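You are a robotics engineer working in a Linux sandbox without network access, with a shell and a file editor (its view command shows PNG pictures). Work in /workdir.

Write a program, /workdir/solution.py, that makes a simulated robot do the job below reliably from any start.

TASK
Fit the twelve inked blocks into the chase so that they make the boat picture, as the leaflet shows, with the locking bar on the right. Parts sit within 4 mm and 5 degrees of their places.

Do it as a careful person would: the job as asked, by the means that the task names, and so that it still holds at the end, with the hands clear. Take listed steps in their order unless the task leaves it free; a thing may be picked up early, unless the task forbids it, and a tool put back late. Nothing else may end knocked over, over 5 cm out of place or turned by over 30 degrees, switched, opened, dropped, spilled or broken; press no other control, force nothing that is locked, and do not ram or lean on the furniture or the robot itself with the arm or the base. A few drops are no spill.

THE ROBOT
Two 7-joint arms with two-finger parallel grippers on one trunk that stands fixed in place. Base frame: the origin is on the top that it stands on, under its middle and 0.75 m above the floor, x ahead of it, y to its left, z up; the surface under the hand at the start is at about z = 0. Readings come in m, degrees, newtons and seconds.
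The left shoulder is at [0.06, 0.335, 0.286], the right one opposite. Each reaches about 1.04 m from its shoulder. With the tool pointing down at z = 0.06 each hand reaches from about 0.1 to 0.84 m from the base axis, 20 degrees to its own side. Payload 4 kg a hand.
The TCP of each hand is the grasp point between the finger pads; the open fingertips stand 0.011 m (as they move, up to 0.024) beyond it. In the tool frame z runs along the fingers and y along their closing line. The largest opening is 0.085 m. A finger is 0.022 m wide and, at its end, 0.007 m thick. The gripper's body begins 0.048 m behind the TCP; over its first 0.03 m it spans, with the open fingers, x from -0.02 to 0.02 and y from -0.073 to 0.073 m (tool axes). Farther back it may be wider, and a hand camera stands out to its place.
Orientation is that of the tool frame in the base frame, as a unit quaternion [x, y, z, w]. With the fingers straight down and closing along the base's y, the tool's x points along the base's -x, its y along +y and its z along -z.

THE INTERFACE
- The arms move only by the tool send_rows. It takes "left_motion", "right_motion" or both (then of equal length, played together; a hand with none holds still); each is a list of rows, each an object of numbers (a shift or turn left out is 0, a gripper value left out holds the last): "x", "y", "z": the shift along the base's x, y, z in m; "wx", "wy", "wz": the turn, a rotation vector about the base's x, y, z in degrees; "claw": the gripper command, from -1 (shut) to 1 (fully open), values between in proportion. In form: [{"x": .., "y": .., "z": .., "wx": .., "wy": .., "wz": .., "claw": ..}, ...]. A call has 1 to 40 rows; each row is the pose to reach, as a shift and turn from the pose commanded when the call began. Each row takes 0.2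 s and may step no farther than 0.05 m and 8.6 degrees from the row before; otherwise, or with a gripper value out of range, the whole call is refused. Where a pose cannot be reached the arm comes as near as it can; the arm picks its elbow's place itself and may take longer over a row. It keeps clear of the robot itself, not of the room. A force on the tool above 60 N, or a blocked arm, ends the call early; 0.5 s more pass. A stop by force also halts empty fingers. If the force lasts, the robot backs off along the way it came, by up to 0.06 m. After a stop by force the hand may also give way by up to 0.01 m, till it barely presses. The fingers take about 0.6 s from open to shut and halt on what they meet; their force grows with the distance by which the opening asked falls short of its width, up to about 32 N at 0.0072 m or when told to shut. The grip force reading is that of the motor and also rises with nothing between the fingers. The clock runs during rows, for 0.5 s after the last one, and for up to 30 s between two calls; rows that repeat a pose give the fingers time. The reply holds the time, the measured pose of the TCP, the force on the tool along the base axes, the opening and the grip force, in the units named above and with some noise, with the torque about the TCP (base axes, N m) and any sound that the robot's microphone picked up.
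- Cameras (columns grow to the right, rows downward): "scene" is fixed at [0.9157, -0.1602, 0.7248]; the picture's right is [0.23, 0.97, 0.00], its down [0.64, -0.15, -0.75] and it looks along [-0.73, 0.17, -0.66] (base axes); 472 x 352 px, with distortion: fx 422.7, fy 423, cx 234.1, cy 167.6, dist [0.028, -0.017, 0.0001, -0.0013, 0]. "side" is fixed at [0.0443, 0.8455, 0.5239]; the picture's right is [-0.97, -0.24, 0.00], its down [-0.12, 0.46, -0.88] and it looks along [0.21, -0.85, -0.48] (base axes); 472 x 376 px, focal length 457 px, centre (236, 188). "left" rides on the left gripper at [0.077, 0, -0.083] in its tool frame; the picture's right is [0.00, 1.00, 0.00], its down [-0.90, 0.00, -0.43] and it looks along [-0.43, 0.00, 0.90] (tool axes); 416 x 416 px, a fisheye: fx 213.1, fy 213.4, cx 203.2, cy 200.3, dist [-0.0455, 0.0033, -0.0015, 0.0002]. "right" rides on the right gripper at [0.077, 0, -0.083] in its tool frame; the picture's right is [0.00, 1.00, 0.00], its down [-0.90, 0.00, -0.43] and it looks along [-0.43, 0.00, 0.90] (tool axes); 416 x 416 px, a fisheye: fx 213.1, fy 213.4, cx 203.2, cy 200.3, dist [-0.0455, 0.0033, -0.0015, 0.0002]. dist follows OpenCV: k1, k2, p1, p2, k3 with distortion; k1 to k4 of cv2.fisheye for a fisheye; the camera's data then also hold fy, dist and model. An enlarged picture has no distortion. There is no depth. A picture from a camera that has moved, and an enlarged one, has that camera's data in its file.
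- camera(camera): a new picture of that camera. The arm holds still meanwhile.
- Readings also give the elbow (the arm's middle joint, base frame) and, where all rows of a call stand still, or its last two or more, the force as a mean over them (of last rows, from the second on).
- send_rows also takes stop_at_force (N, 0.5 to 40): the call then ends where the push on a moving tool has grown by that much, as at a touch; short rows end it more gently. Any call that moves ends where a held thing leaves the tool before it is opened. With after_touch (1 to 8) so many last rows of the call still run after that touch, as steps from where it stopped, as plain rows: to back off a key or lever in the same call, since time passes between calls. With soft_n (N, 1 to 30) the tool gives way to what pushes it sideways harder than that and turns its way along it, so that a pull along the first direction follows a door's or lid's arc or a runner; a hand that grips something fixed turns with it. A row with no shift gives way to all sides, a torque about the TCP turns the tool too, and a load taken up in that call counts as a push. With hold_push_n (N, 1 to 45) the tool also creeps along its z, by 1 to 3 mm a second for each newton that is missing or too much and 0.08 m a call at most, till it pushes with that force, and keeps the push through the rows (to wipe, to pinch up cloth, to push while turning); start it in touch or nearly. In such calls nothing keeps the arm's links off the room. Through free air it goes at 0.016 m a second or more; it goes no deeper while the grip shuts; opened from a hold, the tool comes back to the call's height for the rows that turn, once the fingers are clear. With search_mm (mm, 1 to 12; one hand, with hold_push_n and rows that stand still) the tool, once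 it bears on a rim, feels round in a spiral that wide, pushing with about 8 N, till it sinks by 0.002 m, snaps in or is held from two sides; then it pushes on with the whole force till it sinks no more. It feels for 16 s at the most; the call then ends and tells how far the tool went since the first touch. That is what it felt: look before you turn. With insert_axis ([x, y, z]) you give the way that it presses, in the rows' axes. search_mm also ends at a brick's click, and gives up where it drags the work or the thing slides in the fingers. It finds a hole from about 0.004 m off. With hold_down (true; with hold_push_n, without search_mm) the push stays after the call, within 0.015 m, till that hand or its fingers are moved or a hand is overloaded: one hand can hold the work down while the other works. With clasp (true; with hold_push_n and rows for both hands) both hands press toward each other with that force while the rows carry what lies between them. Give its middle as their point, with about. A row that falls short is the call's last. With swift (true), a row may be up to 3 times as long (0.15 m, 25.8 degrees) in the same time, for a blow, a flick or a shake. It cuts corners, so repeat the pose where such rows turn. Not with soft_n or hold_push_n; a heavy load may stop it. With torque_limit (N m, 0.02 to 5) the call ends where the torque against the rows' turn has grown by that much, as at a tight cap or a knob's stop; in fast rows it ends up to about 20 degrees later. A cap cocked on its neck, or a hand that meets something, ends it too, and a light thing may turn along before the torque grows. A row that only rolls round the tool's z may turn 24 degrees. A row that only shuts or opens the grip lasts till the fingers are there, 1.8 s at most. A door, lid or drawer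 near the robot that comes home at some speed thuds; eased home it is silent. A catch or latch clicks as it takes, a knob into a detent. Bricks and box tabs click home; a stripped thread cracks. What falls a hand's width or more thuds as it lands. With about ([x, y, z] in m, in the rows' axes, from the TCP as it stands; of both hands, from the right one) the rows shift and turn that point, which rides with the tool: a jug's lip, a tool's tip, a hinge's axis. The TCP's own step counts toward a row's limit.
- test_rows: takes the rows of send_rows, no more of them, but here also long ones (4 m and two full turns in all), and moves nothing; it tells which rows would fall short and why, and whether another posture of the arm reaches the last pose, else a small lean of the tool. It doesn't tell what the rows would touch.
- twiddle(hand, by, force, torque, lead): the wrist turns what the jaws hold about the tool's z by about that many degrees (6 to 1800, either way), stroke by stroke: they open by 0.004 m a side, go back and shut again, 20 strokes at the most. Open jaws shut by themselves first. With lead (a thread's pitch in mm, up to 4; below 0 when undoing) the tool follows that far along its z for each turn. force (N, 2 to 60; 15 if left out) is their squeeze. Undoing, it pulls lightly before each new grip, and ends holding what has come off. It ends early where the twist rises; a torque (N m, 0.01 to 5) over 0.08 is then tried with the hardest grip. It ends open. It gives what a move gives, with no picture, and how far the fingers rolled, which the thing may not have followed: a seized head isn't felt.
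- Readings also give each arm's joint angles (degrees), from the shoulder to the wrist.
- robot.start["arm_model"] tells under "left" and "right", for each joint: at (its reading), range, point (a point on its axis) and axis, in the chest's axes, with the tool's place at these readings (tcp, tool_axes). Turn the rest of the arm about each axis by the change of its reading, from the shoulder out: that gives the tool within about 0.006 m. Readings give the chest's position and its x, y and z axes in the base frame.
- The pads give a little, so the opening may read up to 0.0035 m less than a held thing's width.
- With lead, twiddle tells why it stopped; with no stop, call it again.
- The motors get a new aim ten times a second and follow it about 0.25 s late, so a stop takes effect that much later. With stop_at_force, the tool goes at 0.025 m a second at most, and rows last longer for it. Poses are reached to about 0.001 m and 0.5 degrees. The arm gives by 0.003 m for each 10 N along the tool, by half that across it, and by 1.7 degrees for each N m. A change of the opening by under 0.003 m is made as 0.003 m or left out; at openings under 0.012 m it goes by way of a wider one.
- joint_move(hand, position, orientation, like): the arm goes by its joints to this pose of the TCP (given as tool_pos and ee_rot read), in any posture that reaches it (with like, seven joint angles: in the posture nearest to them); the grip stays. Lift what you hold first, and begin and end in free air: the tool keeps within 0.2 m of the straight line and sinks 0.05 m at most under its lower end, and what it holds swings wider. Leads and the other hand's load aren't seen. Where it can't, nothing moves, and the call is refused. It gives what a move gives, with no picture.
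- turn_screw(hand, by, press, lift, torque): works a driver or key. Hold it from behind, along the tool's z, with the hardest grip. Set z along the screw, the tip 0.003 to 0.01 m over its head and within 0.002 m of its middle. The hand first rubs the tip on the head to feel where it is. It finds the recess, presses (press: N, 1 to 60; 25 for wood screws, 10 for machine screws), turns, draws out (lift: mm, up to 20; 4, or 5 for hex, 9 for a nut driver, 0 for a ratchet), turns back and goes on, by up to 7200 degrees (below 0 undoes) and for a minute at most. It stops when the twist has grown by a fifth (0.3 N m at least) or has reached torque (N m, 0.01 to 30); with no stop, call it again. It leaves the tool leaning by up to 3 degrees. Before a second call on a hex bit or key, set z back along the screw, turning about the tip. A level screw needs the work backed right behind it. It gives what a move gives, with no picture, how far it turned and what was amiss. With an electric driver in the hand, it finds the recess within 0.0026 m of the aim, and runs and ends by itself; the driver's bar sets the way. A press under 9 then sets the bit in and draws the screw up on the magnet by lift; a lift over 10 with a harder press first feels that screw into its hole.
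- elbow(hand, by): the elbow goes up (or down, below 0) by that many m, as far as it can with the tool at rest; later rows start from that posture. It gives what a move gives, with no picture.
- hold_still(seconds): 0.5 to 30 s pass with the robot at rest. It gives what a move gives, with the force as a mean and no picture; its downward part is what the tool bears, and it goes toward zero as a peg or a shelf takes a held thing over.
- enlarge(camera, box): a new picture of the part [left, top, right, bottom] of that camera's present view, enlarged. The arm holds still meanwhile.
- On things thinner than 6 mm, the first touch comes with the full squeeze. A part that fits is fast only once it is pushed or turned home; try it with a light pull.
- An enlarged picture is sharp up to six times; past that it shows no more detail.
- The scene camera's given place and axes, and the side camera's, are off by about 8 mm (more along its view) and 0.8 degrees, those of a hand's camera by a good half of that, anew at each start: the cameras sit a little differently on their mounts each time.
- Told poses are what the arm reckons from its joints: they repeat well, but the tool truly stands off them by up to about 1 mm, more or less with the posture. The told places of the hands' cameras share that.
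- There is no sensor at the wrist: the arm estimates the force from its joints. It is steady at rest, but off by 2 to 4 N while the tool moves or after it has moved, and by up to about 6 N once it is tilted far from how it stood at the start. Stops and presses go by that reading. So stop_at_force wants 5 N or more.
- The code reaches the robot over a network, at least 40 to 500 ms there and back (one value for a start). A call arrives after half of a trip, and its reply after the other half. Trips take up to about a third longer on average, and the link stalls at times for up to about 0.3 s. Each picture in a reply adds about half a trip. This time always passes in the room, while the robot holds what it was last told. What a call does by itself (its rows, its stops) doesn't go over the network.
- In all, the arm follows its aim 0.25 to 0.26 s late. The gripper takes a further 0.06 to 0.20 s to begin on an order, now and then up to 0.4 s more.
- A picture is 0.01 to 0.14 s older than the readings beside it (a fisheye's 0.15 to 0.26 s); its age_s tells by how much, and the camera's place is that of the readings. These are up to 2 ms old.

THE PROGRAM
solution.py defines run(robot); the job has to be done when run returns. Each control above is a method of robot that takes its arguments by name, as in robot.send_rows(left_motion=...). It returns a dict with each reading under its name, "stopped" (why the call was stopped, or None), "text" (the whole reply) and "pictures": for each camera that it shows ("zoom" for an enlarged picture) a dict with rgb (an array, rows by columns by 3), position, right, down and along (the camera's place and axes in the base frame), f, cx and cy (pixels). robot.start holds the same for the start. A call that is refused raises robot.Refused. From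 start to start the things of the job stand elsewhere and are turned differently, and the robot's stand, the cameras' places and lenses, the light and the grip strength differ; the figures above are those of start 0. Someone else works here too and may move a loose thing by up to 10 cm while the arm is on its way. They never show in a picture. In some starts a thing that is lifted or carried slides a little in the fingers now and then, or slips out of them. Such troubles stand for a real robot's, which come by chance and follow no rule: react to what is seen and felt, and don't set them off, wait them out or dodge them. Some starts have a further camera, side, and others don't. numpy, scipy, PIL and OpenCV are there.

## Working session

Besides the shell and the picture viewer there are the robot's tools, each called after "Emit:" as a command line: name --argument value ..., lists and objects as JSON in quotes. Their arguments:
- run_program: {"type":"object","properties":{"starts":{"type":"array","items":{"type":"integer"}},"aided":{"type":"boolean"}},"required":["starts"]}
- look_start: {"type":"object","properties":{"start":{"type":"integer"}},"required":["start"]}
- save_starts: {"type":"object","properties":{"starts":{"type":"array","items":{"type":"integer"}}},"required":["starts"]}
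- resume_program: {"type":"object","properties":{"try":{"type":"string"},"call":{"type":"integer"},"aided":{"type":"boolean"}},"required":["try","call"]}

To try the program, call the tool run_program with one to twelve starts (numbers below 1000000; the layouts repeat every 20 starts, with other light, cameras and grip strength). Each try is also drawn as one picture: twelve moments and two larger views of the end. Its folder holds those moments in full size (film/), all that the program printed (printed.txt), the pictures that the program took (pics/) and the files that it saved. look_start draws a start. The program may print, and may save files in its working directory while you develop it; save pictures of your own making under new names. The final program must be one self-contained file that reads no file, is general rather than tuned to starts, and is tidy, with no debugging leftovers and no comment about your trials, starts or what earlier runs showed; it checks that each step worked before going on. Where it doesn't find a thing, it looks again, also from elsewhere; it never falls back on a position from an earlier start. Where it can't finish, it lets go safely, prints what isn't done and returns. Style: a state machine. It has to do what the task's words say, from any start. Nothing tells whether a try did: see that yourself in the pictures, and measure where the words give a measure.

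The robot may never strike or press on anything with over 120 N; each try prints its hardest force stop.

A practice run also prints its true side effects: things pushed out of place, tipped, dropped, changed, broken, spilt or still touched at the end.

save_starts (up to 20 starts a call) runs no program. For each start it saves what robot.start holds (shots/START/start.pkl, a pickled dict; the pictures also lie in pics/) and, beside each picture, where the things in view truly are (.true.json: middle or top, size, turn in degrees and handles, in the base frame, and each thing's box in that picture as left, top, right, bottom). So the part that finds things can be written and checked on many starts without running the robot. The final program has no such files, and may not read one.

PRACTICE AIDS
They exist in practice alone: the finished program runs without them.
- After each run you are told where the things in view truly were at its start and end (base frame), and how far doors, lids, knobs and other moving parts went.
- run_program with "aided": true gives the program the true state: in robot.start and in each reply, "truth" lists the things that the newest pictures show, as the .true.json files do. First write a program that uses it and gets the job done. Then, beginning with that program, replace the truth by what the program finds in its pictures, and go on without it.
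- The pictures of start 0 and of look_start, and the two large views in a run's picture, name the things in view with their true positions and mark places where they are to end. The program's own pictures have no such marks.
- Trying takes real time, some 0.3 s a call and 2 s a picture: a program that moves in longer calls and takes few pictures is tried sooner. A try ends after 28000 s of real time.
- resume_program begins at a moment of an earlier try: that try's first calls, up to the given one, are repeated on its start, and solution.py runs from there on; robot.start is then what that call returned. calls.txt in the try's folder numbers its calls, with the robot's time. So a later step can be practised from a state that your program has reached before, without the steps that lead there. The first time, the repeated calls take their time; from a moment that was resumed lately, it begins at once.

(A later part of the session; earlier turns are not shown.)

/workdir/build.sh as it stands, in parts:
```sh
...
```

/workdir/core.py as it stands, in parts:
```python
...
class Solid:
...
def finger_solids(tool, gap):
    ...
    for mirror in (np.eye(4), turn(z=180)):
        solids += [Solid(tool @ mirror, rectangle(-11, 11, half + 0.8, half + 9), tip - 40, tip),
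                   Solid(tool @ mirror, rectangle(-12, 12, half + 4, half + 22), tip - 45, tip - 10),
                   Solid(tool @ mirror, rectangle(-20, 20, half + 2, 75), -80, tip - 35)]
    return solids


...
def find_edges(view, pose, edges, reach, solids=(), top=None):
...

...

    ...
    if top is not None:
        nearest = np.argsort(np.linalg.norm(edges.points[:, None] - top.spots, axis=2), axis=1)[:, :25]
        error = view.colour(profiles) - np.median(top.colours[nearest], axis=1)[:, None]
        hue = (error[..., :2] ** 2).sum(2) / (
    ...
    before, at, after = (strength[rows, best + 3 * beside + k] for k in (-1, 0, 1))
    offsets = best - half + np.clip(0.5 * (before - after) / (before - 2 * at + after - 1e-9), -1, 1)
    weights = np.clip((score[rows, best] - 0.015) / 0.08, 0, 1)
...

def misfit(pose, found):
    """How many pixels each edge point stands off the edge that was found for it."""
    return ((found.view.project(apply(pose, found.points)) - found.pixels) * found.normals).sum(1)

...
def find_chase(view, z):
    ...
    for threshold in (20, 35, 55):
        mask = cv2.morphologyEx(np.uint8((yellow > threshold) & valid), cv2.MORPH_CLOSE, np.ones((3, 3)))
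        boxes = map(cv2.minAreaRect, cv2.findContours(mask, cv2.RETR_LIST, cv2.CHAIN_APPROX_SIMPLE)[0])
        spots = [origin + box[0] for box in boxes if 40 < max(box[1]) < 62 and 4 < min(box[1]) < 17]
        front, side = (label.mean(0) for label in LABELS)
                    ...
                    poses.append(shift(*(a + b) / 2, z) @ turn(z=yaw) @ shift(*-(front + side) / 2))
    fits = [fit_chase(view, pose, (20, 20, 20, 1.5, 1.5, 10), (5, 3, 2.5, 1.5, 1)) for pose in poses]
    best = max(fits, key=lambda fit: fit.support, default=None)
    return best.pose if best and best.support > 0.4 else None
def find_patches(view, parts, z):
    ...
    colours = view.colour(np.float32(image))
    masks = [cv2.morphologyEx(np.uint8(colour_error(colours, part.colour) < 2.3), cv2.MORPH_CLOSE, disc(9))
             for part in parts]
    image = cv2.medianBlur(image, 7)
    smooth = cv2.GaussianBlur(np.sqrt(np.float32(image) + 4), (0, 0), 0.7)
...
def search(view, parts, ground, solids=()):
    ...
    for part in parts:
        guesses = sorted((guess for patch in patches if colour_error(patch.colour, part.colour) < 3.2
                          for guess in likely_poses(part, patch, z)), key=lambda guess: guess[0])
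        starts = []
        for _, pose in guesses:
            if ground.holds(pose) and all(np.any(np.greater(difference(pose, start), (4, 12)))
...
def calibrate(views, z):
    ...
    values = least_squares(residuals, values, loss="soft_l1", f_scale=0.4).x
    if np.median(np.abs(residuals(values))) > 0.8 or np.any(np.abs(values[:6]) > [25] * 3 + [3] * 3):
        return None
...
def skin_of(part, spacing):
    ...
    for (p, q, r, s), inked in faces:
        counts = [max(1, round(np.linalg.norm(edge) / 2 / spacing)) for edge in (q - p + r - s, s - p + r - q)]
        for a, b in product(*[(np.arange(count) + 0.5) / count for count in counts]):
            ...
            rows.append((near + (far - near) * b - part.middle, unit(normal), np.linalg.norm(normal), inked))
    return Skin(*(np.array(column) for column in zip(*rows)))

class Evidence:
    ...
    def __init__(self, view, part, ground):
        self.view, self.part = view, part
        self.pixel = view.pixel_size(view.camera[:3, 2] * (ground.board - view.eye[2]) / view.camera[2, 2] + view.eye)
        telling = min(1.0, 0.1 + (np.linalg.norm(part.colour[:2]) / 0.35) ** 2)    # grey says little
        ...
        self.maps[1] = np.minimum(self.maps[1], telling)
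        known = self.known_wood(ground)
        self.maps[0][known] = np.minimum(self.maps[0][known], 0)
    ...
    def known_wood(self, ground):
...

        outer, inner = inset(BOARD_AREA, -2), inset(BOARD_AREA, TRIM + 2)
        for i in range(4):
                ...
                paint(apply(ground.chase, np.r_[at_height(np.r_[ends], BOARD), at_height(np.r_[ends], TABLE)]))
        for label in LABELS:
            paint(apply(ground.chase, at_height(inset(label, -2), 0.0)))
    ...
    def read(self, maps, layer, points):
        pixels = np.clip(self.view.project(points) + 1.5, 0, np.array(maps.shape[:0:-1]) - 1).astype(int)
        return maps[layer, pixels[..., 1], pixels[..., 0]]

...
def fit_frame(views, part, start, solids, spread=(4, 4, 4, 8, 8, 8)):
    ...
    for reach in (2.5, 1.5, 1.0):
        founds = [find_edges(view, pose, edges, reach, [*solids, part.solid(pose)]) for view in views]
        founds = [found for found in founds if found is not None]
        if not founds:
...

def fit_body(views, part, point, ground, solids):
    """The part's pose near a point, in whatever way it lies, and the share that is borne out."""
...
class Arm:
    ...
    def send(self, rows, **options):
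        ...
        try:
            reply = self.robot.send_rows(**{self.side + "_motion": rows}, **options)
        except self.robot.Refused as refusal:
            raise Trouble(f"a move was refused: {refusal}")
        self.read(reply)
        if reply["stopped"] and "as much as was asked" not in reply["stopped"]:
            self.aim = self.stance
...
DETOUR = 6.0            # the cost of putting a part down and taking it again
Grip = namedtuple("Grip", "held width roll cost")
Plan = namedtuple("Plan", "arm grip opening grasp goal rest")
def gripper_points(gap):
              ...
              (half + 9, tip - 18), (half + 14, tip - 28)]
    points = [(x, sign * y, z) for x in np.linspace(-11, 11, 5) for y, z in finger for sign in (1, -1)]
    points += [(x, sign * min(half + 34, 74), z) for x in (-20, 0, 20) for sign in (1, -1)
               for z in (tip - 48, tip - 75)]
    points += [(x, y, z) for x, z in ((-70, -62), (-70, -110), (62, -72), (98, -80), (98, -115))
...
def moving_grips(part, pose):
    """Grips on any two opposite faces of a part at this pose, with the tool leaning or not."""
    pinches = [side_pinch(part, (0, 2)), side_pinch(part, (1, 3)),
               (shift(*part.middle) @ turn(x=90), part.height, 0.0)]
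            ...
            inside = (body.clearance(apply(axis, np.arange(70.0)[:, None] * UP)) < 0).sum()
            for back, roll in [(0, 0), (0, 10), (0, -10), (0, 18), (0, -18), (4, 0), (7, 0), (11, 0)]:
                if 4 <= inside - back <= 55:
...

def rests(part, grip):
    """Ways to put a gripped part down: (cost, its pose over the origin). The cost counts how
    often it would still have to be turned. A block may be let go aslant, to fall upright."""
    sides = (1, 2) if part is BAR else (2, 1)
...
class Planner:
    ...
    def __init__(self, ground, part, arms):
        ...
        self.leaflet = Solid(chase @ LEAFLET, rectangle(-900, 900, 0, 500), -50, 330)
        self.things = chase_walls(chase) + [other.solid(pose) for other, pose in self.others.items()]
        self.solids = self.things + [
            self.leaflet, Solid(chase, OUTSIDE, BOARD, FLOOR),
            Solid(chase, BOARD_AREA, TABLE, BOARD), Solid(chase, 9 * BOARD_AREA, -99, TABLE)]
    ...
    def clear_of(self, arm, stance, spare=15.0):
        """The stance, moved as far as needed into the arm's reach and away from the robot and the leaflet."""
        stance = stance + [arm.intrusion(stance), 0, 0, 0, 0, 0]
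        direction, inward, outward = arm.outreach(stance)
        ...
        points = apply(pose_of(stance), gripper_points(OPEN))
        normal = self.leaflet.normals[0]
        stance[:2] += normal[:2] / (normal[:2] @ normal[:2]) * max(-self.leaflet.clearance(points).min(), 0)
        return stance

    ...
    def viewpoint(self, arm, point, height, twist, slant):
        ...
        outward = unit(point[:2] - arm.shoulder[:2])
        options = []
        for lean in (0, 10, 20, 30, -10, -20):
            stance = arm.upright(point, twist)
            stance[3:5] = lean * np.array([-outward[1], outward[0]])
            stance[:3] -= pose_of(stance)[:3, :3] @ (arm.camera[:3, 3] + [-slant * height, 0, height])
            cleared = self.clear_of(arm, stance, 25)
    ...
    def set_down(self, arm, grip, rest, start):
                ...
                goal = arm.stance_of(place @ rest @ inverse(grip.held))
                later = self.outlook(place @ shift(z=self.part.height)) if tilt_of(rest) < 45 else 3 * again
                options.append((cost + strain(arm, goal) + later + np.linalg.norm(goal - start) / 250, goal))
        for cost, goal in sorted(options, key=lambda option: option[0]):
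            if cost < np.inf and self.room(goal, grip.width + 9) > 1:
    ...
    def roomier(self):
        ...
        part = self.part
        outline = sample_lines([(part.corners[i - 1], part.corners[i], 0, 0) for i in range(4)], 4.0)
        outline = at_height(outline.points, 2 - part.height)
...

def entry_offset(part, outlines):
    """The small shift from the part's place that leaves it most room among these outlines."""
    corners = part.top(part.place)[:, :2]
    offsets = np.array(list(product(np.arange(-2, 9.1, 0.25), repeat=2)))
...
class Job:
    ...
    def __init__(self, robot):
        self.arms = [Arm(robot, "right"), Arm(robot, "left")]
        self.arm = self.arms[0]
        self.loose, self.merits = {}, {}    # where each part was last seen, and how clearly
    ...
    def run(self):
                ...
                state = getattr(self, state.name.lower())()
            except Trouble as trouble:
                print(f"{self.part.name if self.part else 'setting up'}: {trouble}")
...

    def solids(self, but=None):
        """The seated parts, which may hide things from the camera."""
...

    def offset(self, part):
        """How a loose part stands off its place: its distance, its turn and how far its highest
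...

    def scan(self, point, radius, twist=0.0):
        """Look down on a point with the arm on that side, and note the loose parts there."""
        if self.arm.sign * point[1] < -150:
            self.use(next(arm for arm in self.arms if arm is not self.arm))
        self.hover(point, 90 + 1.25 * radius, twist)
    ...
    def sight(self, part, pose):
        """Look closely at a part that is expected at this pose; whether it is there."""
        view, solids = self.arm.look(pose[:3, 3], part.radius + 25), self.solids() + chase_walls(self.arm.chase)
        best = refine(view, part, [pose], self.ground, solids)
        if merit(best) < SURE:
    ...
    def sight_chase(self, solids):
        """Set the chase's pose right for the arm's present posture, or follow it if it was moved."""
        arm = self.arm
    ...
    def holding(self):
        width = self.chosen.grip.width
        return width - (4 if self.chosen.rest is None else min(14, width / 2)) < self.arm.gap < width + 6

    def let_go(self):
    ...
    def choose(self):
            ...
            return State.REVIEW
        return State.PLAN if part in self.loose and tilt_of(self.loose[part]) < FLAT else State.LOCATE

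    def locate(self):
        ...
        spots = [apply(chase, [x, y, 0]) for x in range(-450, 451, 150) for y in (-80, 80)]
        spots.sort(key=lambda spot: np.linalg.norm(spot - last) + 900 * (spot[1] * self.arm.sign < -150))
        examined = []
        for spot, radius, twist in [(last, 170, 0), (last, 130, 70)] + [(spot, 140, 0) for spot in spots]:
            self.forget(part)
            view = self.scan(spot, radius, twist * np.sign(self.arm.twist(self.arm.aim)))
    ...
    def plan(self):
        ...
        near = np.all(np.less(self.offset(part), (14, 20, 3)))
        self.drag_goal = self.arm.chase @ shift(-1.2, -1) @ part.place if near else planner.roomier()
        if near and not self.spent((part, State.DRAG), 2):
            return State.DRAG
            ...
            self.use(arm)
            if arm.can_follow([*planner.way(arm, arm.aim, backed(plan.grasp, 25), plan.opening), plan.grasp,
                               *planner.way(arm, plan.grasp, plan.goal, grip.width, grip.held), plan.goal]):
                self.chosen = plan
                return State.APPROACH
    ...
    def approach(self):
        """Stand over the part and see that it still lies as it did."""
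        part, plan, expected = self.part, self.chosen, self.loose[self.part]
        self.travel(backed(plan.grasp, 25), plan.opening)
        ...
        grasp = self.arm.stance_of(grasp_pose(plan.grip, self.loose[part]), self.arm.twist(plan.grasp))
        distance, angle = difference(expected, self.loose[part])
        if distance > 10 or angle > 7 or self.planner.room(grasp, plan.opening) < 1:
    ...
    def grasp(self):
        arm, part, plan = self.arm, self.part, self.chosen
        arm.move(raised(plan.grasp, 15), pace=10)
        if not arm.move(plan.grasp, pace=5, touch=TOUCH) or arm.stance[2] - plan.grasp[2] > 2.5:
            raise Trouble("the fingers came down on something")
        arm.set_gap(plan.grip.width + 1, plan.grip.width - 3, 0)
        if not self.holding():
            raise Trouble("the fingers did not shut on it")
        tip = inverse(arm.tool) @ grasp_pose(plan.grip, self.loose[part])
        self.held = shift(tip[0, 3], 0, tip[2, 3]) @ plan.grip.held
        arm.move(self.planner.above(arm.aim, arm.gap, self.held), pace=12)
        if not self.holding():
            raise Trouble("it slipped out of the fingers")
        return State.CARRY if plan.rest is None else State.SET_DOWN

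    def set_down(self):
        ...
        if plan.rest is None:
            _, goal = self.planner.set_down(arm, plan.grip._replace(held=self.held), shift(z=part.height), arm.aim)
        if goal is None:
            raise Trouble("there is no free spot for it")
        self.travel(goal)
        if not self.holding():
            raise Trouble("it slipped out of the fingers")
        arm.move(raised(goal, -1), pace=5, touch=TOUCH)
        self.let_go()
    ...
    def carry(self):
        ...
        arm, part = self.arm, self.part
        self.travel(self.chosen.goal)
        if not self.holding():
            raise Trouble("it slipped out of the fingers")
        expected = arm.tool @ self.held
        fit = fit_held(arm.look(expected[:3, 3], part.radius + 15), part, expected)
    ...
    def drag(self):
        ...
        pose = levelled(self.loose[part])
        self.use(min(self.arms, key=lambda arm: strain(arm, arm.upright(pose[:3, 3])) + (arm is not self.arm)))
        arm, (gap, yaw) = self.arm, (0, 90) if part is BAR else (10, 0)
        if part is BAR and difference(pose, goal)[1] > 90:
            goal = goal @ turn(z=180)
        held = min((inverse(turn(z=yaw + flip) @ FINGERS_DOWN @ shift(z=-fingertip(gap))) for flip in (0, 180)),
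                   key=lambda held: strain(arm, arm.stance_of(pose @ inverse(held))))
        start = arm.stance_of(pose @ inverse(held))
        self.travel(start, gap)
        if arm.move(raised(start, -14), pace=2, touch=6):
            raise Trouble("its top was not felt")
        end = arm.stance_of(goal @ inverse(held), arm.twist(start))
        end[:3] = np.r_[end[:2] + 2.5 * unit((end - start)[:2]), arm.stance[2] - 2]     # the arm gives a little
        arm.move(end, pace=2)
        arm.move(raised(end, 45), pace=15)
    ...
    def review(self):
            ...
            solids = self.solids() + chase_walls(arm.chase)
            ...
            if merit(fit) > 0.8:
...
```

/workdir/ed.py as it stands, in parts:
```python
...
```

```bash
cd /workdir && cat > e1.py <<'E'
from ed import *
# ---- model
cut(1,'''        solids += [Solid(tool @ mirror, rectangle(-11''','''    return solids''','''        side = tool @ mirror
        solids += [Solid(side, rectangle(-11, 11, half + 0.8, half + 9), tip - 40, tip),
                   Solid(side, rectangle(-12, 12, half + 4, half + 22), tip - 45, tip - 10),
                   Solid(side, rectangle(-20, 20, half + 2, 75), -80, tip - 35)]
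''')
# ---- vision
sub(2,'''        nearest = np.argsort(np.linalg.norm(edges.points[:, None] - top.spots, axis=2), axis=1)[:, :25]
''','''        distances = np.linalg.norm(edges.points[:, None] - top.spots, axis=2)
        nearest = np.argsort(distances, axis=1)[:, :25]
''')
cut(2,'''    offsets = best - half + np.clip''','''

def misfit''','''    fraction = np.clip(0.5 * (before - after) / (before - 2 * at + after - 1e-9), -1, 1)
    pixels = pixels + normals * (best - half + fraction)[:, None] / 2
    weights = np.clip((score[rows, best] - 0.015) / 0.08, 0, 1)
    return Found(view, edges.points, normals, pixels, weights, edges.line)
''')
cut(2,'''        mask = cv2.morphologyEx(np.uint8((yellow''','''        spots = [origin''','''        mask = np.uint8((yellow > threshold) & valid)
        mask = cv2.morphologyEx(mask, cv2.MORPH_CLOSE, np.ones((3, 3)))
        contours, _ = cv2.findContours(mask, cv2.RETR_LIST, cv2.CHAIN_APPROX_SIMPLE)
        boxes = map(cv2.minAreaRect, contours)
''')
sub(2,'''    fits = [fit_chase(view, pose, (20, 20, 20, 1.5, 1.5, 10), (5, 3, 2.5, 1.5, 1)) for pose in poses]
''','''    spread, reaches = (20, 20, 20, 1.5, 1.5, 10), (5, 3, 2.5, 1.5, 1)
    fits = [fit_chase(view, pose, spread, reaches) for pose in poses]
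''')
cut(2,'''    masks = [cv2.morphologyEx(np.uint8(colour_error''','''    image = cv2.medianBlur(image, 7)''','''    masks = [np.uint8(colour_error(colours, part.colour) < 2.3) for part in parts]
    masks = [cv2.morphologyEx(mask, cv2.MORPH_CLOSE, disc(9)) for mask in masks]
''')
cut(2,'''        guesses = sorted((guess for patch''','''        starts = []''','''        alike = [patch for patch in patches if colour_error(patch.colour, part.colour) < 3.2]
        guesses = [guess for patch in alike for guess in likely_poses(part, patch, z)]
''')
sub(2,'''        for _, pose in guesses:''','''        for _, pose in sorted(guesses, key=lambda guess: guess[0]):''')
cut(2,'''    if np.median(np.abs(residuals(values))) > 0.8''','''

# ---''','''    plausible = np.all(np.abs(values[:6]) <= [25, 25, 25, 3, 3, 3])
    return unpack(values) if plausible and np.median(np.abs(residuals(values))) <= 0.8 else None
''')
cut(2,'''        counts = [max(1, round(''','''    return Skin(''','''        lengths = np.linalg.norm([q - p + r - s, s - p + r - q], axis=1) / 2
        counts = [max(1, round(length / spacing)) for length in lengths]
        for a, b in product(*[(np.arange(count) + 0.5) / count for count in counts]):
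            near, far = p + (q - p) * a, s + (r - s) * a
            point = near + (far - near) * b - part.middle
            normal = np.cross((q - p) * (1 - b) + (r - s) * b, far - near) / np.prod(counts)
            rows.append((point, unit(normal), np.linalg.norm(normal), inked))
''')
cut(2,'''        self.pixel = view.pixel_size(view.camera[:3, 2]''','''        known = self.known_wood''','''        ahead = view.camera[:3, 2]
        self.pixel = view.pixel_size(view.eye + ahead * (ground.board - view.eye[2]) / ahead[2])
        # A grey ink says little, and neither does shade.
        telling = min(1.0, 0.1 + (np.linalg.norm(part.colour[:2]) / 0.35) ** 2)
        colours = view.colour(np.float32(cv2.medianBlur(np.uint8(view.rgb), 3)))
        colours[..., 2] = np.maximum(colours[..., 2], 4.4)
        wood, ink = (colour_error(colours * [1, 1, 0.5], (wanted - 0.1 * UP) * [1, 1, 0.5])
                     for wanted in (WOOD, part.colour))
        for_wood = (np.minimum(1.9, ink + 0.4) if telling > 0.9 else 1.9) - wood
        for_ink = np.minimum(2.2, wood + 0.4) - ink
        self.maps = np.clip(1.5 * np.array([for_wood, for_ink]), -1, 1)
        self.maps[1] = np.minimum(self.maps[1], telling)
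''')
cut(2,'''        outer, inner = inset(BOARD_AREA, -2)''','''        for label in LABELS:''','''        trim = np.stack([inset(BOARD_AREA, -2), inset(BOARD_AREA, TRIM + 2)], axis=1)
        for i in range(4):
            pieces = np.linspace(trim[i - 1], trim[i], 20)
            for piece in map(np.concatenate, zip(pieces, pieces[1:])):
                paint(apply(ground.chase, np.r_[at_height(piece, BOARD), at_height(piece, TABLE)]))
''')
sub(2,'''        pixels = np.clip(self.view.project(points) + 1.5, 0, np.array(maps.shape[:0:-1]) - 1).astype(int)
''','''        limit = np.array(maps.shape[:0:-1]) - 1
        pixels = np.clip(self.view.project(points) + 1.5, 0, limit).astype(int)
''')
sub(2,'''        founds = [find_edges(view, pose, edges, reach, [*solids, part.solid(pose)]) for view in views]
''','''        hiding = [*solids, part.solid(pose)]
        founds = [find_edges(view, pose, edges, reach, hiding) for view in views]
''')
cut(2,'''def fit_body(''',None,'''def body_guesses(evidence, part, point):
    """The poses near a point that explain most wood and ink, as (score, pose). Many turns of
    the body are tried, and the best ones are improved in ever smaller steps."""
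    random = np.random.default_rng(0)
    reach = np.arange(-1, 1.01, 0.1)
    grid = point + np.array(list(product(reach, repeat=3))) * [part.radius, part.radius, 30] + 15 * UP
    filled = sum(each.read(np.maximum(*each.blurred(6.0))[None], 0, grid) for each in evidence)
    rotations = Rotation.random(3000, random_state=random).as_matrix()
    middles = np.tile(grid[filled > filled.max() - 0.15 * len(evidence)].mean(0), (3000, 1))
    levers = [part.radius, 12 if part is BAR else part.radius, part.radius]
    for spacing, keep, count, step, rounds in ((7, 150, 8, 4.0, 3), (6, 50, 24, 2.5, 4),
                                               (4, 16, 37, 1.3, 8)):
        skin, maps = skin_of(part, spacing), [each.blurred(spacing / 3) for each in evidence]

        def scores(rotations, middles):
            return sum(each.weigh(layers, skin, rotations, middles)
                       for each, layers in zip(evidence, maps))

        best = np.argsort(-scores(rotations, middles))[:keep]
        rotations, middles = rotations[best], middles[best]
        for _ in range(rounds):
            shape = keep, count, 6
            changes = random.normal(0, step, shape) * random.uniform(0, 1, shape) ** 2 * 2
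            changes[:, 0] = 0
            spins = Rotation.from_rotvec((changes[..., 3:] / levers).reshape(-1, 3)).as_matrix()
            rotations = np.repeat(rotations, count, 0) @ spins
            middles = (middles[:, None] + changes[..., :3]).reshape(-1, 3)
            values = scores(rotations, middles).reshape(keep, count)
            best = np.arange(keep) * count + values.argmax(1)
            rotations, middles = rotations[best], middles[best]
    for rotation, middle, value in zip(rotations, middles, values.max(1)):
        pose = np.r_[np.c_[rotation, middle], [[0, 0, 0, 1]]]
        pose = pose @ turn(y=180 * (part is BAR and pose[2, 2] < 0)) @ shift(*-part.middle)
        yield value / len(evidence) / skin.areas.sum(), pose


def fit_body(views, part, point, ground, solids):
    """The part's pose near a point, in whatever way it lies, and the share that is borne out."""
    fits = []
    for score, guess in body_guesses([Evidence(view, part, ground) for view in views], part, point):
        pose, share = fit_frame(views, part, guess, solids)
        fits.append((share + 2 * score, pose))
    pose = max(fits, key=lambda fit: fit[0])[1]
    spins = range(0, 360, 180 if part is BAR else 10)      # colours tell little about this turn
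    fits = [fit_frame(views, part, pose @ turn(z=spin), solids) for spin in spins]
    return max(fits, key=lambda fit: fit[1])


''')
sub(2,'''    grid = point + np.array(list(product(reach, repeat=3))) * [part.radius, part.radius, 30] + 15 * UP
''','''    grid = np.array(list(product(reach, repeat=3))) * [part.radius, part.radius, 30]
    grid = point + grid + 15 * UP
''')
# ---- plan
sub(4,'''    points = [(x, sign * y, z) for x in np.linspace(-11, 11, 5) for y, z in finger for sign in (1, -1)]
''','''    points = [(x, sign * y, z) for x in np.linspace(-11, 11, 5) for y, z in finger
              for sign in (1, -1)]
''')
cut(4,'''            for back, roll in [(0, 0)''','''

def rests(''','''            for back, roll in BACKS_AND_ROLLS:
                if 4 <= inside - back <= 55:
                    cost = (skew / 8 + (pitch / 20) ** 2 + (roll / 8) ** 2
                            + max(11 - inside + back, 0) / 3 + back / 20)
                    held = inverse(axis @ shift(z=back + fingertip(width)) @ FINGERS_DOWN)
                    yield Grip(held, width, roll, cost)
''')
sub(4,'''Grip = namedtuple(''','''BACKS_AND_ROLLS = ((0, 0), (0, 10), (0, -10), (0, 18), (0, -18), (4, 0), (7, 0), (11, 0))
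Grip = namedtuple(''')
sub(4,'''    """Grips on any two opposite faces of a part at this pose, with the tool leaning or not."""
''','''    """Grips on any two opposite faces of a part at this pose. The tool may lean, stand back
    from the part's middle, or come rolled against the faces."""
''')
sub(4,'''        self.things = chase_walls(chase) + [other.solid(pose) for other, pose in self.others.items()]
''','''        self.things = chase_walls(chase)
        self.things += [other.solid(pose) for other, pose in self.others.items()]
''')
sub(4,'''        """The stance, moved as far as needed into the arm's reach and away from the robot and the leaflet."""
''','''        """The stance, moved into the arm's reach and away from the robot and the leaflet."""
''')
sub(4,'''        normal = self.leaflet.normals[0]
        stance[:2] += normal[:2] / (normal[:2] @ normal[:2]) * max(-self.leaflet.clearance(points).min(), 0)
''','''        away = self.leaflet.normals[0, :2]
        stance[:2] += away / (away @ away) * max(-self.leaflet.clearance(points).min(), 0)
''')
sub(4,'''        options = []
        for lean in (0, 10, 20, 30, -10, -20):''','''        target = arm.camera[:3, 3] + [-slant * height, 0, height]
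        options = []
        for lean in (0, 10, 20, 30, -10, -20):''')
sub(4,'''@ (arm.camera[:3, 3] + [-slant * height, 0, height])''','''@ target''')
cut(4,'''                later = self.outlook(''','''        for cost, goal in sorted''','''                later = 3 * again
                if tilt_of(rest) < 45:
                    later = self.outlook(place @ shift(z=self.part.height))
                distance = np.linalg.norm(goal - start)
                options.append((cost + strain(arm, goal) + later + distance / 250, goal))
''')
cut(4,'''        outline = sample_lines([(part.corners''','''

def entry_offset''','''        sides = [(part.corners[i - 1], part.corners[i], 0, 0) for i in range(4)]
        outline = at_height(sample_lines(sides, 4.0).points, 2 - part.height)

        def room(pose):
            return min(thing.clearance(apply(pose, outline)).min() for thing in self.things)

        return max((shift(*distance * direction) @ self.ground.poses[part]
                    for distance in (20, 12, 6) for direction in COMPASS[::10]), key=room)
''')
# ---- job
cut(5,'''    def solids(self, but=None):''','''    def offset(''','''    def solids(self):
        """The seated parts, which may hide things from the camera."""
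        return [part.solid(self.arm.chase @ pose) for part, pose in self.seated.items()]

''')
sub(5,'''        view, solids = self.arm.look(pose[:3, 3], part.radius + 25), self.solids() + chase_walls(self.arm.chase)
''','''        view = self.arm.look(pose[:3, 3], part.radius + 25)
        solids = self.solids() + chase_walls(self.arm.chase)
''')
sub(5,'''"""Set the chase's pose right for the arm's present posture, or follow it if it was moved."""''','''"""Set the chase's pose right for the arm's present posture, or follow it if it moved."""''')
sub(5,'''        width = self.chosen.grip.width
        return width - (4 if self.chosen.rest is None else min(14, width / 2)) < self.arm.gap < width + 6
''','''        """Whether the opening fits the part. One that is only being moved may turn in the grip."""
        width = self.chosen.grip.width
        slack = 4 if self.chosen.rest is None else min(14, width / 2)
        return width - slack < self.arm.gap < width + 6

    def check_hold(self):
        if not self.holding():
            raise Trouble("it slipped out of the fingers")
''')
sub(5,'''        if not self.holding():
            raise Trouble("it slipped out of the fingers")
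        return State.CARRY''','''        self.check_hold()
        return State.CARRY''')
sub(5,'''        self.travel(goal)
        if not self.holding():
            raise Trouble("it slipped out of the fingers")
''','''        self.travel(goal)
        self.check_hold()
''')
sub(5,'''        self.travel(self.chosen.goal)
        if not self.holding():
            raise Trouble("it slipped out of the fingers")
''','''        self.travel(self.chosen.goal)
        self.check_hold()
''')
sub(5,'''        return State.PLAN if part in self.loose and tilt_of(self.loose[part]) < FLAT else State.LOCATE
''','''        known = part in self.loose and tilt_of(self.loose[part]) < FLAT
        return State.PLAN if known else State.LOCATE
''')
cut(5,'''        spots.sort(key=lambda spot''','''            self.forget(part)''','''        spots.sort(key=lambda spot: np.linalg.norm(spot - last) + 900 * self.is_across(spot))
        looks = [(last, 170, 0), (last, 130, 70)] + [(spot, 140, 0) for spot in spots]
        examined = []
        for spot, radius, twist in looks:
''')
sub(5,'''    def scan(self''','''    def is_across(self, point):
        """Whether a point lies well on the other arm's side."""
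        return self.arm.sign * point[1] < -150

    def scan(self''')
sub(5,'''        if self.arm.sign * point[1] < -150:
            self.use''','''        if self.is_across(point):
            self.use''')
sub(5,'''        self.drag_goal = self.arm.chase @ shift(-1.2, -1) @ part.place if near else planner.roomier()
''','''        snug = self.arm.chase @ shift(-1.2, -1) @ part.place
        self.drag_goal = snug if near else planner.roomier()
''')
cut(5,'''            if arm.can_follow([*planner.way''','''                self.chosen = plan''','''            there = planner.way(arm, arm.aim, backed(plan.grasp, 25), plan.opening)
            onward = planner.way(arm, plan.grasp, plan.goal, grip.width, grip.held)
            if arm.can_follow([*there, plan.grasp, *onward, plan.goal]):
''')
cut(5,'''        part, plan, expected = self.part, self.chosen''','''        distance, angle = difference''','''        arm, part, plan = self.arm, self.part, self.chosen
        expected = self.loose[part]
        self.travel(backed(plan.grasp, 25), plan.opening)
        share = 0.0
        if tilt_of(expected) > FLAT:
            view = arm.look(apply(expected, part.middle), part.radius + 25)
            pose, share = fit_frame([view], part, expected, self.planner.things, np.ones(6))
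        if share > LIKELY:
            self.loose[part] = pose
        elif not self.sight(part, expected):
            print(f"{part.name}: not where it was")
            return State.LOCATE
        grasp = arm.stance_of(grasp_pose(plan.grip, self.loose[part]), arm.twist(plan.grasp))
''')
sub(5,'''            _, goal = self.planner.set_down(arm, plan.grip._replace(held=self.held), shift(z=part.height), arm.aim)
''','''            grip = plan.grip._replace(held=self.held)
            _, goal = self.planner.set_down(arm, grip, shift(z=part.height), arm.aim)
''')
cut(5,'''        self.use(min(self.arms, key=lambda arm: strain''','''        self.travel(start, gap)''','''        self.use(min(self.arms, key=lambda arm: strain(arm, arm.upright(pose[:3, 3]))
                     + (arm is not self.arm)))
        arm = self.arm
        gap, yaw = (0, 90) if part is BAR else (10, 0)
        if part is BAR and difference(pose, goal)[1] > 90:
            goal = goal @ turn(z=180)
        tools = [turn(z=yaw + flip) @ FINGERS_DOWN @ shift(z=-fingertip(gap)) for flip in (0, 180)]
        tool = min(tools, key=lambda tool: strain(arm, arm.stance_of(pose @ tool)))
        start = arm.stance_of(pose @ tool)
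''')
cut(5,'''        end = arm.stance_of(goal @ inverse(held)''','''        arm.move(end, pace=2)''','''        end = arm.stance_of(goal @ tool, arm.twist(start))
        end[:2] += 2.5 * unit((end - start)[:2])        # the arm gives a little
        end[2] = arm.stance[2] - 2
''')
sub(5,'''            fit = max((fit_part(view, part, pose, LYING, solids, (3, 1.5, 0.8)) for view in views), key=merit)
''','''            fits = [fit_part(view, part, pose, LYING, solids, (3, 1.5, 0.8)) for view in views]
            fit = max(fits, key=merit)
''')
sub(5,'''        if self.held is not None and self.holding() and not self.spent((self.part, self.tries[self.part]), 1):
''','''        attempt = self.part, self.tries[self.part]
        if self.held is not None and self.holding() and not self.spent(attempt, 1):
''')
E
python e1.py && sh build.sh && python lint.py | grep -v 'unused def' ; grep -n 'solids(but\|solids(part' core.py; grep -n -B3 '^# ----' core.py | head -70
```

```text
undefined set()
19-from scipy.optimize import least_squares
20-from scipy.spatial.transform import Rotation
21-
22:# --------------------------------------------------------------------------- poses
--
84-    return shift(*pose[:3, 3]) @ turn(z=lean_and_yaw(pose)[1])
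85-
86-
87:# --------------------------------------------------------------------------- things
--
267-    return solids
268-
269-
270:# --------------------------------------------------------------------------- pictures
--
358-    return np.sqrt(paler ** 2 + other ** 2 + (bright / 0.3) ** 2)
359-
360-
361:# --------------------------------------------------------------------------- edges
--
545-                    len(found.weights) / len(chase_edges(True).line))
546-
547-
548:# --------------------------------------------------------------------------- searching
--
713-    return unpack(values) if plausible and np.median(np.abs(residuals(values))) <= 0.8 else None
714-
715-
716:# --------------------------------------------------------------------------- fallen parts
--
884-    return max(fits, key=lambda fit: fit[1])
885-
886-
887:# --------------------------------------------------------------------------- arms
--
1080-        return View(picture["pictures"]["zoom"], self.tool, self.gap, self.mount, self.cast)
1081-
1082-
1083:# --------------------------------------------------------------------------- planning
--
1352-    return offsets[np.argmax(room - 0.05 * np.linalg.norm(offsets, axis=1))]
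1353-
1354-
1355:# --------------------------------------------------------------------------- the job
```

```bash
cd /workdir && cat t18.py; cat t7.py; ls runs | tail -30; du -sh runs; df -h . | tail -1
```

```text
from lv import *
import re
for run in sys.argv[1:]:
    for m in re.finditer(r'BODY #(\d+) at \[([^\]]*)\]',open(f'runs/{run}/dev.txt').read()):
        n=int(m[1]); es=log(run)[n-3:n]; vs=[view(e) for e in es]; e=es[0]; p=P[e['part']]; g=ground(e)
        S=chase_walls(e['chase'])+[q.solid(x) for q,x in g.poses.items() if q is not p]
        t0=time.time(); q,s=fit_body(vs,p,np.array(m[2].split(),float),g,S)
        e2=log(run)[n] if n<len(log(run)) else None; x=''
        if e2 and e2['state']=='approach':
            q2,s2=fit_frame([view(e2)],p,q,S,(1,1,1,1,1,1)); x='approach %.2f moved %.1f'%(s2,difference(q,q2)[0])
        print(run[4:],n,p.name,'edges %.2f %.0fs'%(s,time.time()-t0),terr(es[-1],p,q).round(1))
import json,glob,pickle,time,sys
from core import *
np.set_printoptions(suppress=True,linewidth=200,precision=0)
class R: pass
def scene(n):
    r=R(); r.start=pickle.load(open(f'shots/{n}/start.pkl','rb'))
    T={}
    for f in glob.glob(f'shots/{n}/pics/*.true.json'):
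        d=json.load(open(f))
        for t in (d if isinstance(d,list) else d['things']): T[t['name']]=t
    arms=[Arm(r,'right'),Arm(r,'left')]
    c=np.array(T['printing chase']['centre'][:2])*1e3 if 'printing chase' in T else np.array(T['woodcut board']['centre'][:2])*1e3-[30,0]
    chase=shift(*c,26)@turn(z=-90)
    for a in arms: a.chase=chase
    poses={}
    for p in PARTS:
        t=T.get(p.name if p is BAR else p.name+' block')
        if t is None: continue
        poses[p]=shift(*np.array(t['centre'])*1e3)@turn(y=-t['tilt'])@turn(z=t['yaw'])@shift(*-(p.corners.min(0)+p.corners.max(0))/2,p.height/2)
    return arms,chase,poses
def best(pl,arms):
    return 0,next(pl.plans(arms[0]),None)
if __name__=='__main__':
  for n in range(int(sys.argv[1]),20,2):
    arms,chase,poses=scene(n); out=[str(chase[:2,3]),str(len(poses))]
    for p in list(poses):
        t0=time.time(); c,b=best(Planner(Ground(chase,poses),p,arms),arms)
        if b is None: out.append(f'{p.name} NONE {poses[p][:3,3]}')
        elif b.rest is not None: out.append(f"{p.name[:4]}{poses[p][:2,3]}t{tilt_of(poses[p]):.0f} {b.arm.side[0]}->{b.goal[:2]} {time.time()-t0:.0f}s")
        del poses[p]
    print(n,' | '.join(out))
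008_start37
008_start38
009_start0
009_start1
009_start11
009_start2
009_start3
009_start5
009_start6
009_start9
010_start11
010_start13
010_start24
010_start3
010_start30
010_start35
010_start36
010_start37
010_start38
010_start6
011_start12
011_start14
011_start15
011_start17
011_start30
011_start37
011_start38
011_start4
011_start6
011_start7
3.8G	runs
/dev/vda        252G  5.2G   77G   7% /
```

```bash
cd /workdir && head -20 lv.py && mkdir -p /tmp/old && cp core_011.py /tmp/old/core.py && cp lv.py t18.py t7.py /tmp/old/ && ln -sfn /workdir/runs /tmp/old/runs && ln -sfn /workdir/shots /tmp/old/shots
export OMP_NUM_THREADS=1 OPENBLAS_NUM_THREADS=1
(python t18.py 011_start14 011_start37 > /tmp/new18.txt; python t7.py 0 > /tmp/new7.txt) 2>&1 &
(cd /tmp/old; python t18.py 011_start14 011_start37 > /tmp/old18.txt; python t7.py 0 > /tmp/old7.txt) 2>&1
wait
for k in 18 7; do sed -E 's/ [0-9]+s//g' /tmp/new$k.txt > /tmp/a; sed -E 's/ [0-9]+s//g' /tmp/old$k.txt > /tmp/b; wc -l /tmp/a; diff /tmp/a /tmp/b && echo same $k; done
```

```text
import sys,time,pickle,glob; from core import *
np.set_printoptions(suppress=True,linewidth=200,precision=2)
P={p.name:p for p in PARTS}
def tname(p): return p.name if p is BAR else p.name+' block'
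_c={}
def log(run):
    if run not in _c: _c[run]=pickle.load(open(glob.glob(f'runs/{run}')[0]+'/log.pkl','rb'))
    return _c[run]
def view(e):
    t=e['told']
    v=View(dict(rgb=e['rgb'],f=e['f'],cx=e['c'][0],cy=e['c'][1],position=t[:3,3]/1e3,right=t[:3,0],down=t[:3,1],along=t[:3,2]),e['tool'],e['gap'],e['mount'],e['cast'])
    return v
def ground(e): return Ground(e['chase'],{P[k]:v for k,v in e['poses'].items()})
def solids(e,but=None): return chase_walls(e['chase'])+[P[k].solid(e['poses'][k]) for k in e['seated'] if P[k] is not but]
def draw(v,p,pose,col,img,S=1):
    for z in (0,-p.band,-p.height):
        q=v.project(apply(pose,at_height(p.corners,z)))
        cv2.polylines(img,[np.int32((q+.5)*S*16-8)],True,col if z==0 else tuple(c//2 for c in col),1,cv2.LINE_AA,4)
def big(v,S=1,g=1): return np.uint8(255*(cv2.resize(np.uint8(v.rgb),None,fx=S,fy=S,interpolation=cv2.INTER_CUBIC)/255.)**g).copy()
def label(img,t): cv2.putText(img,str(t),(3,14),cv2.FONT_HERSHEY_SIMPLEX,.45,(255,255,0),1,cv2.LINE_AA); return img
23 /tmp/a
same 18
10 /tmp/a
same 7
```

```bash
cd /workdir && python - <<'E'
from ed import *
cut(3,'''        try:
            reply = self.robot.send_rows''','''        self.read(reply)
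        if reply["stopped"]''','''        reply = self.robot.send_rows(**{self.side + "_motion": rows}, **options)
''')
sub(5,'''        self.arms = [Arm(robot, "right"), Arm(robot, "left")]
''','''        self.robot = robot
        self.arms = [Arm(robot, "right"), Arm(robot, "left")]
''')
sub(5,'''            except Trouble as trouble:''','''            except (Trouble, self.robot.Refused) as trouble:''')
E
sed -i 's/^DROPS = .*/DROPS = 0/' src/dev.py
sh build.sh && python lint.py | grep -v 'unused def'; cmp core.py solution.py && grep -n -i -e 'open(' -e pickle -e truth -e 'trial' -e DROPS solution.py; python -c "import solution" && rm -rf src_012 && cp -r src src_012
```

```text
undefined set()
```

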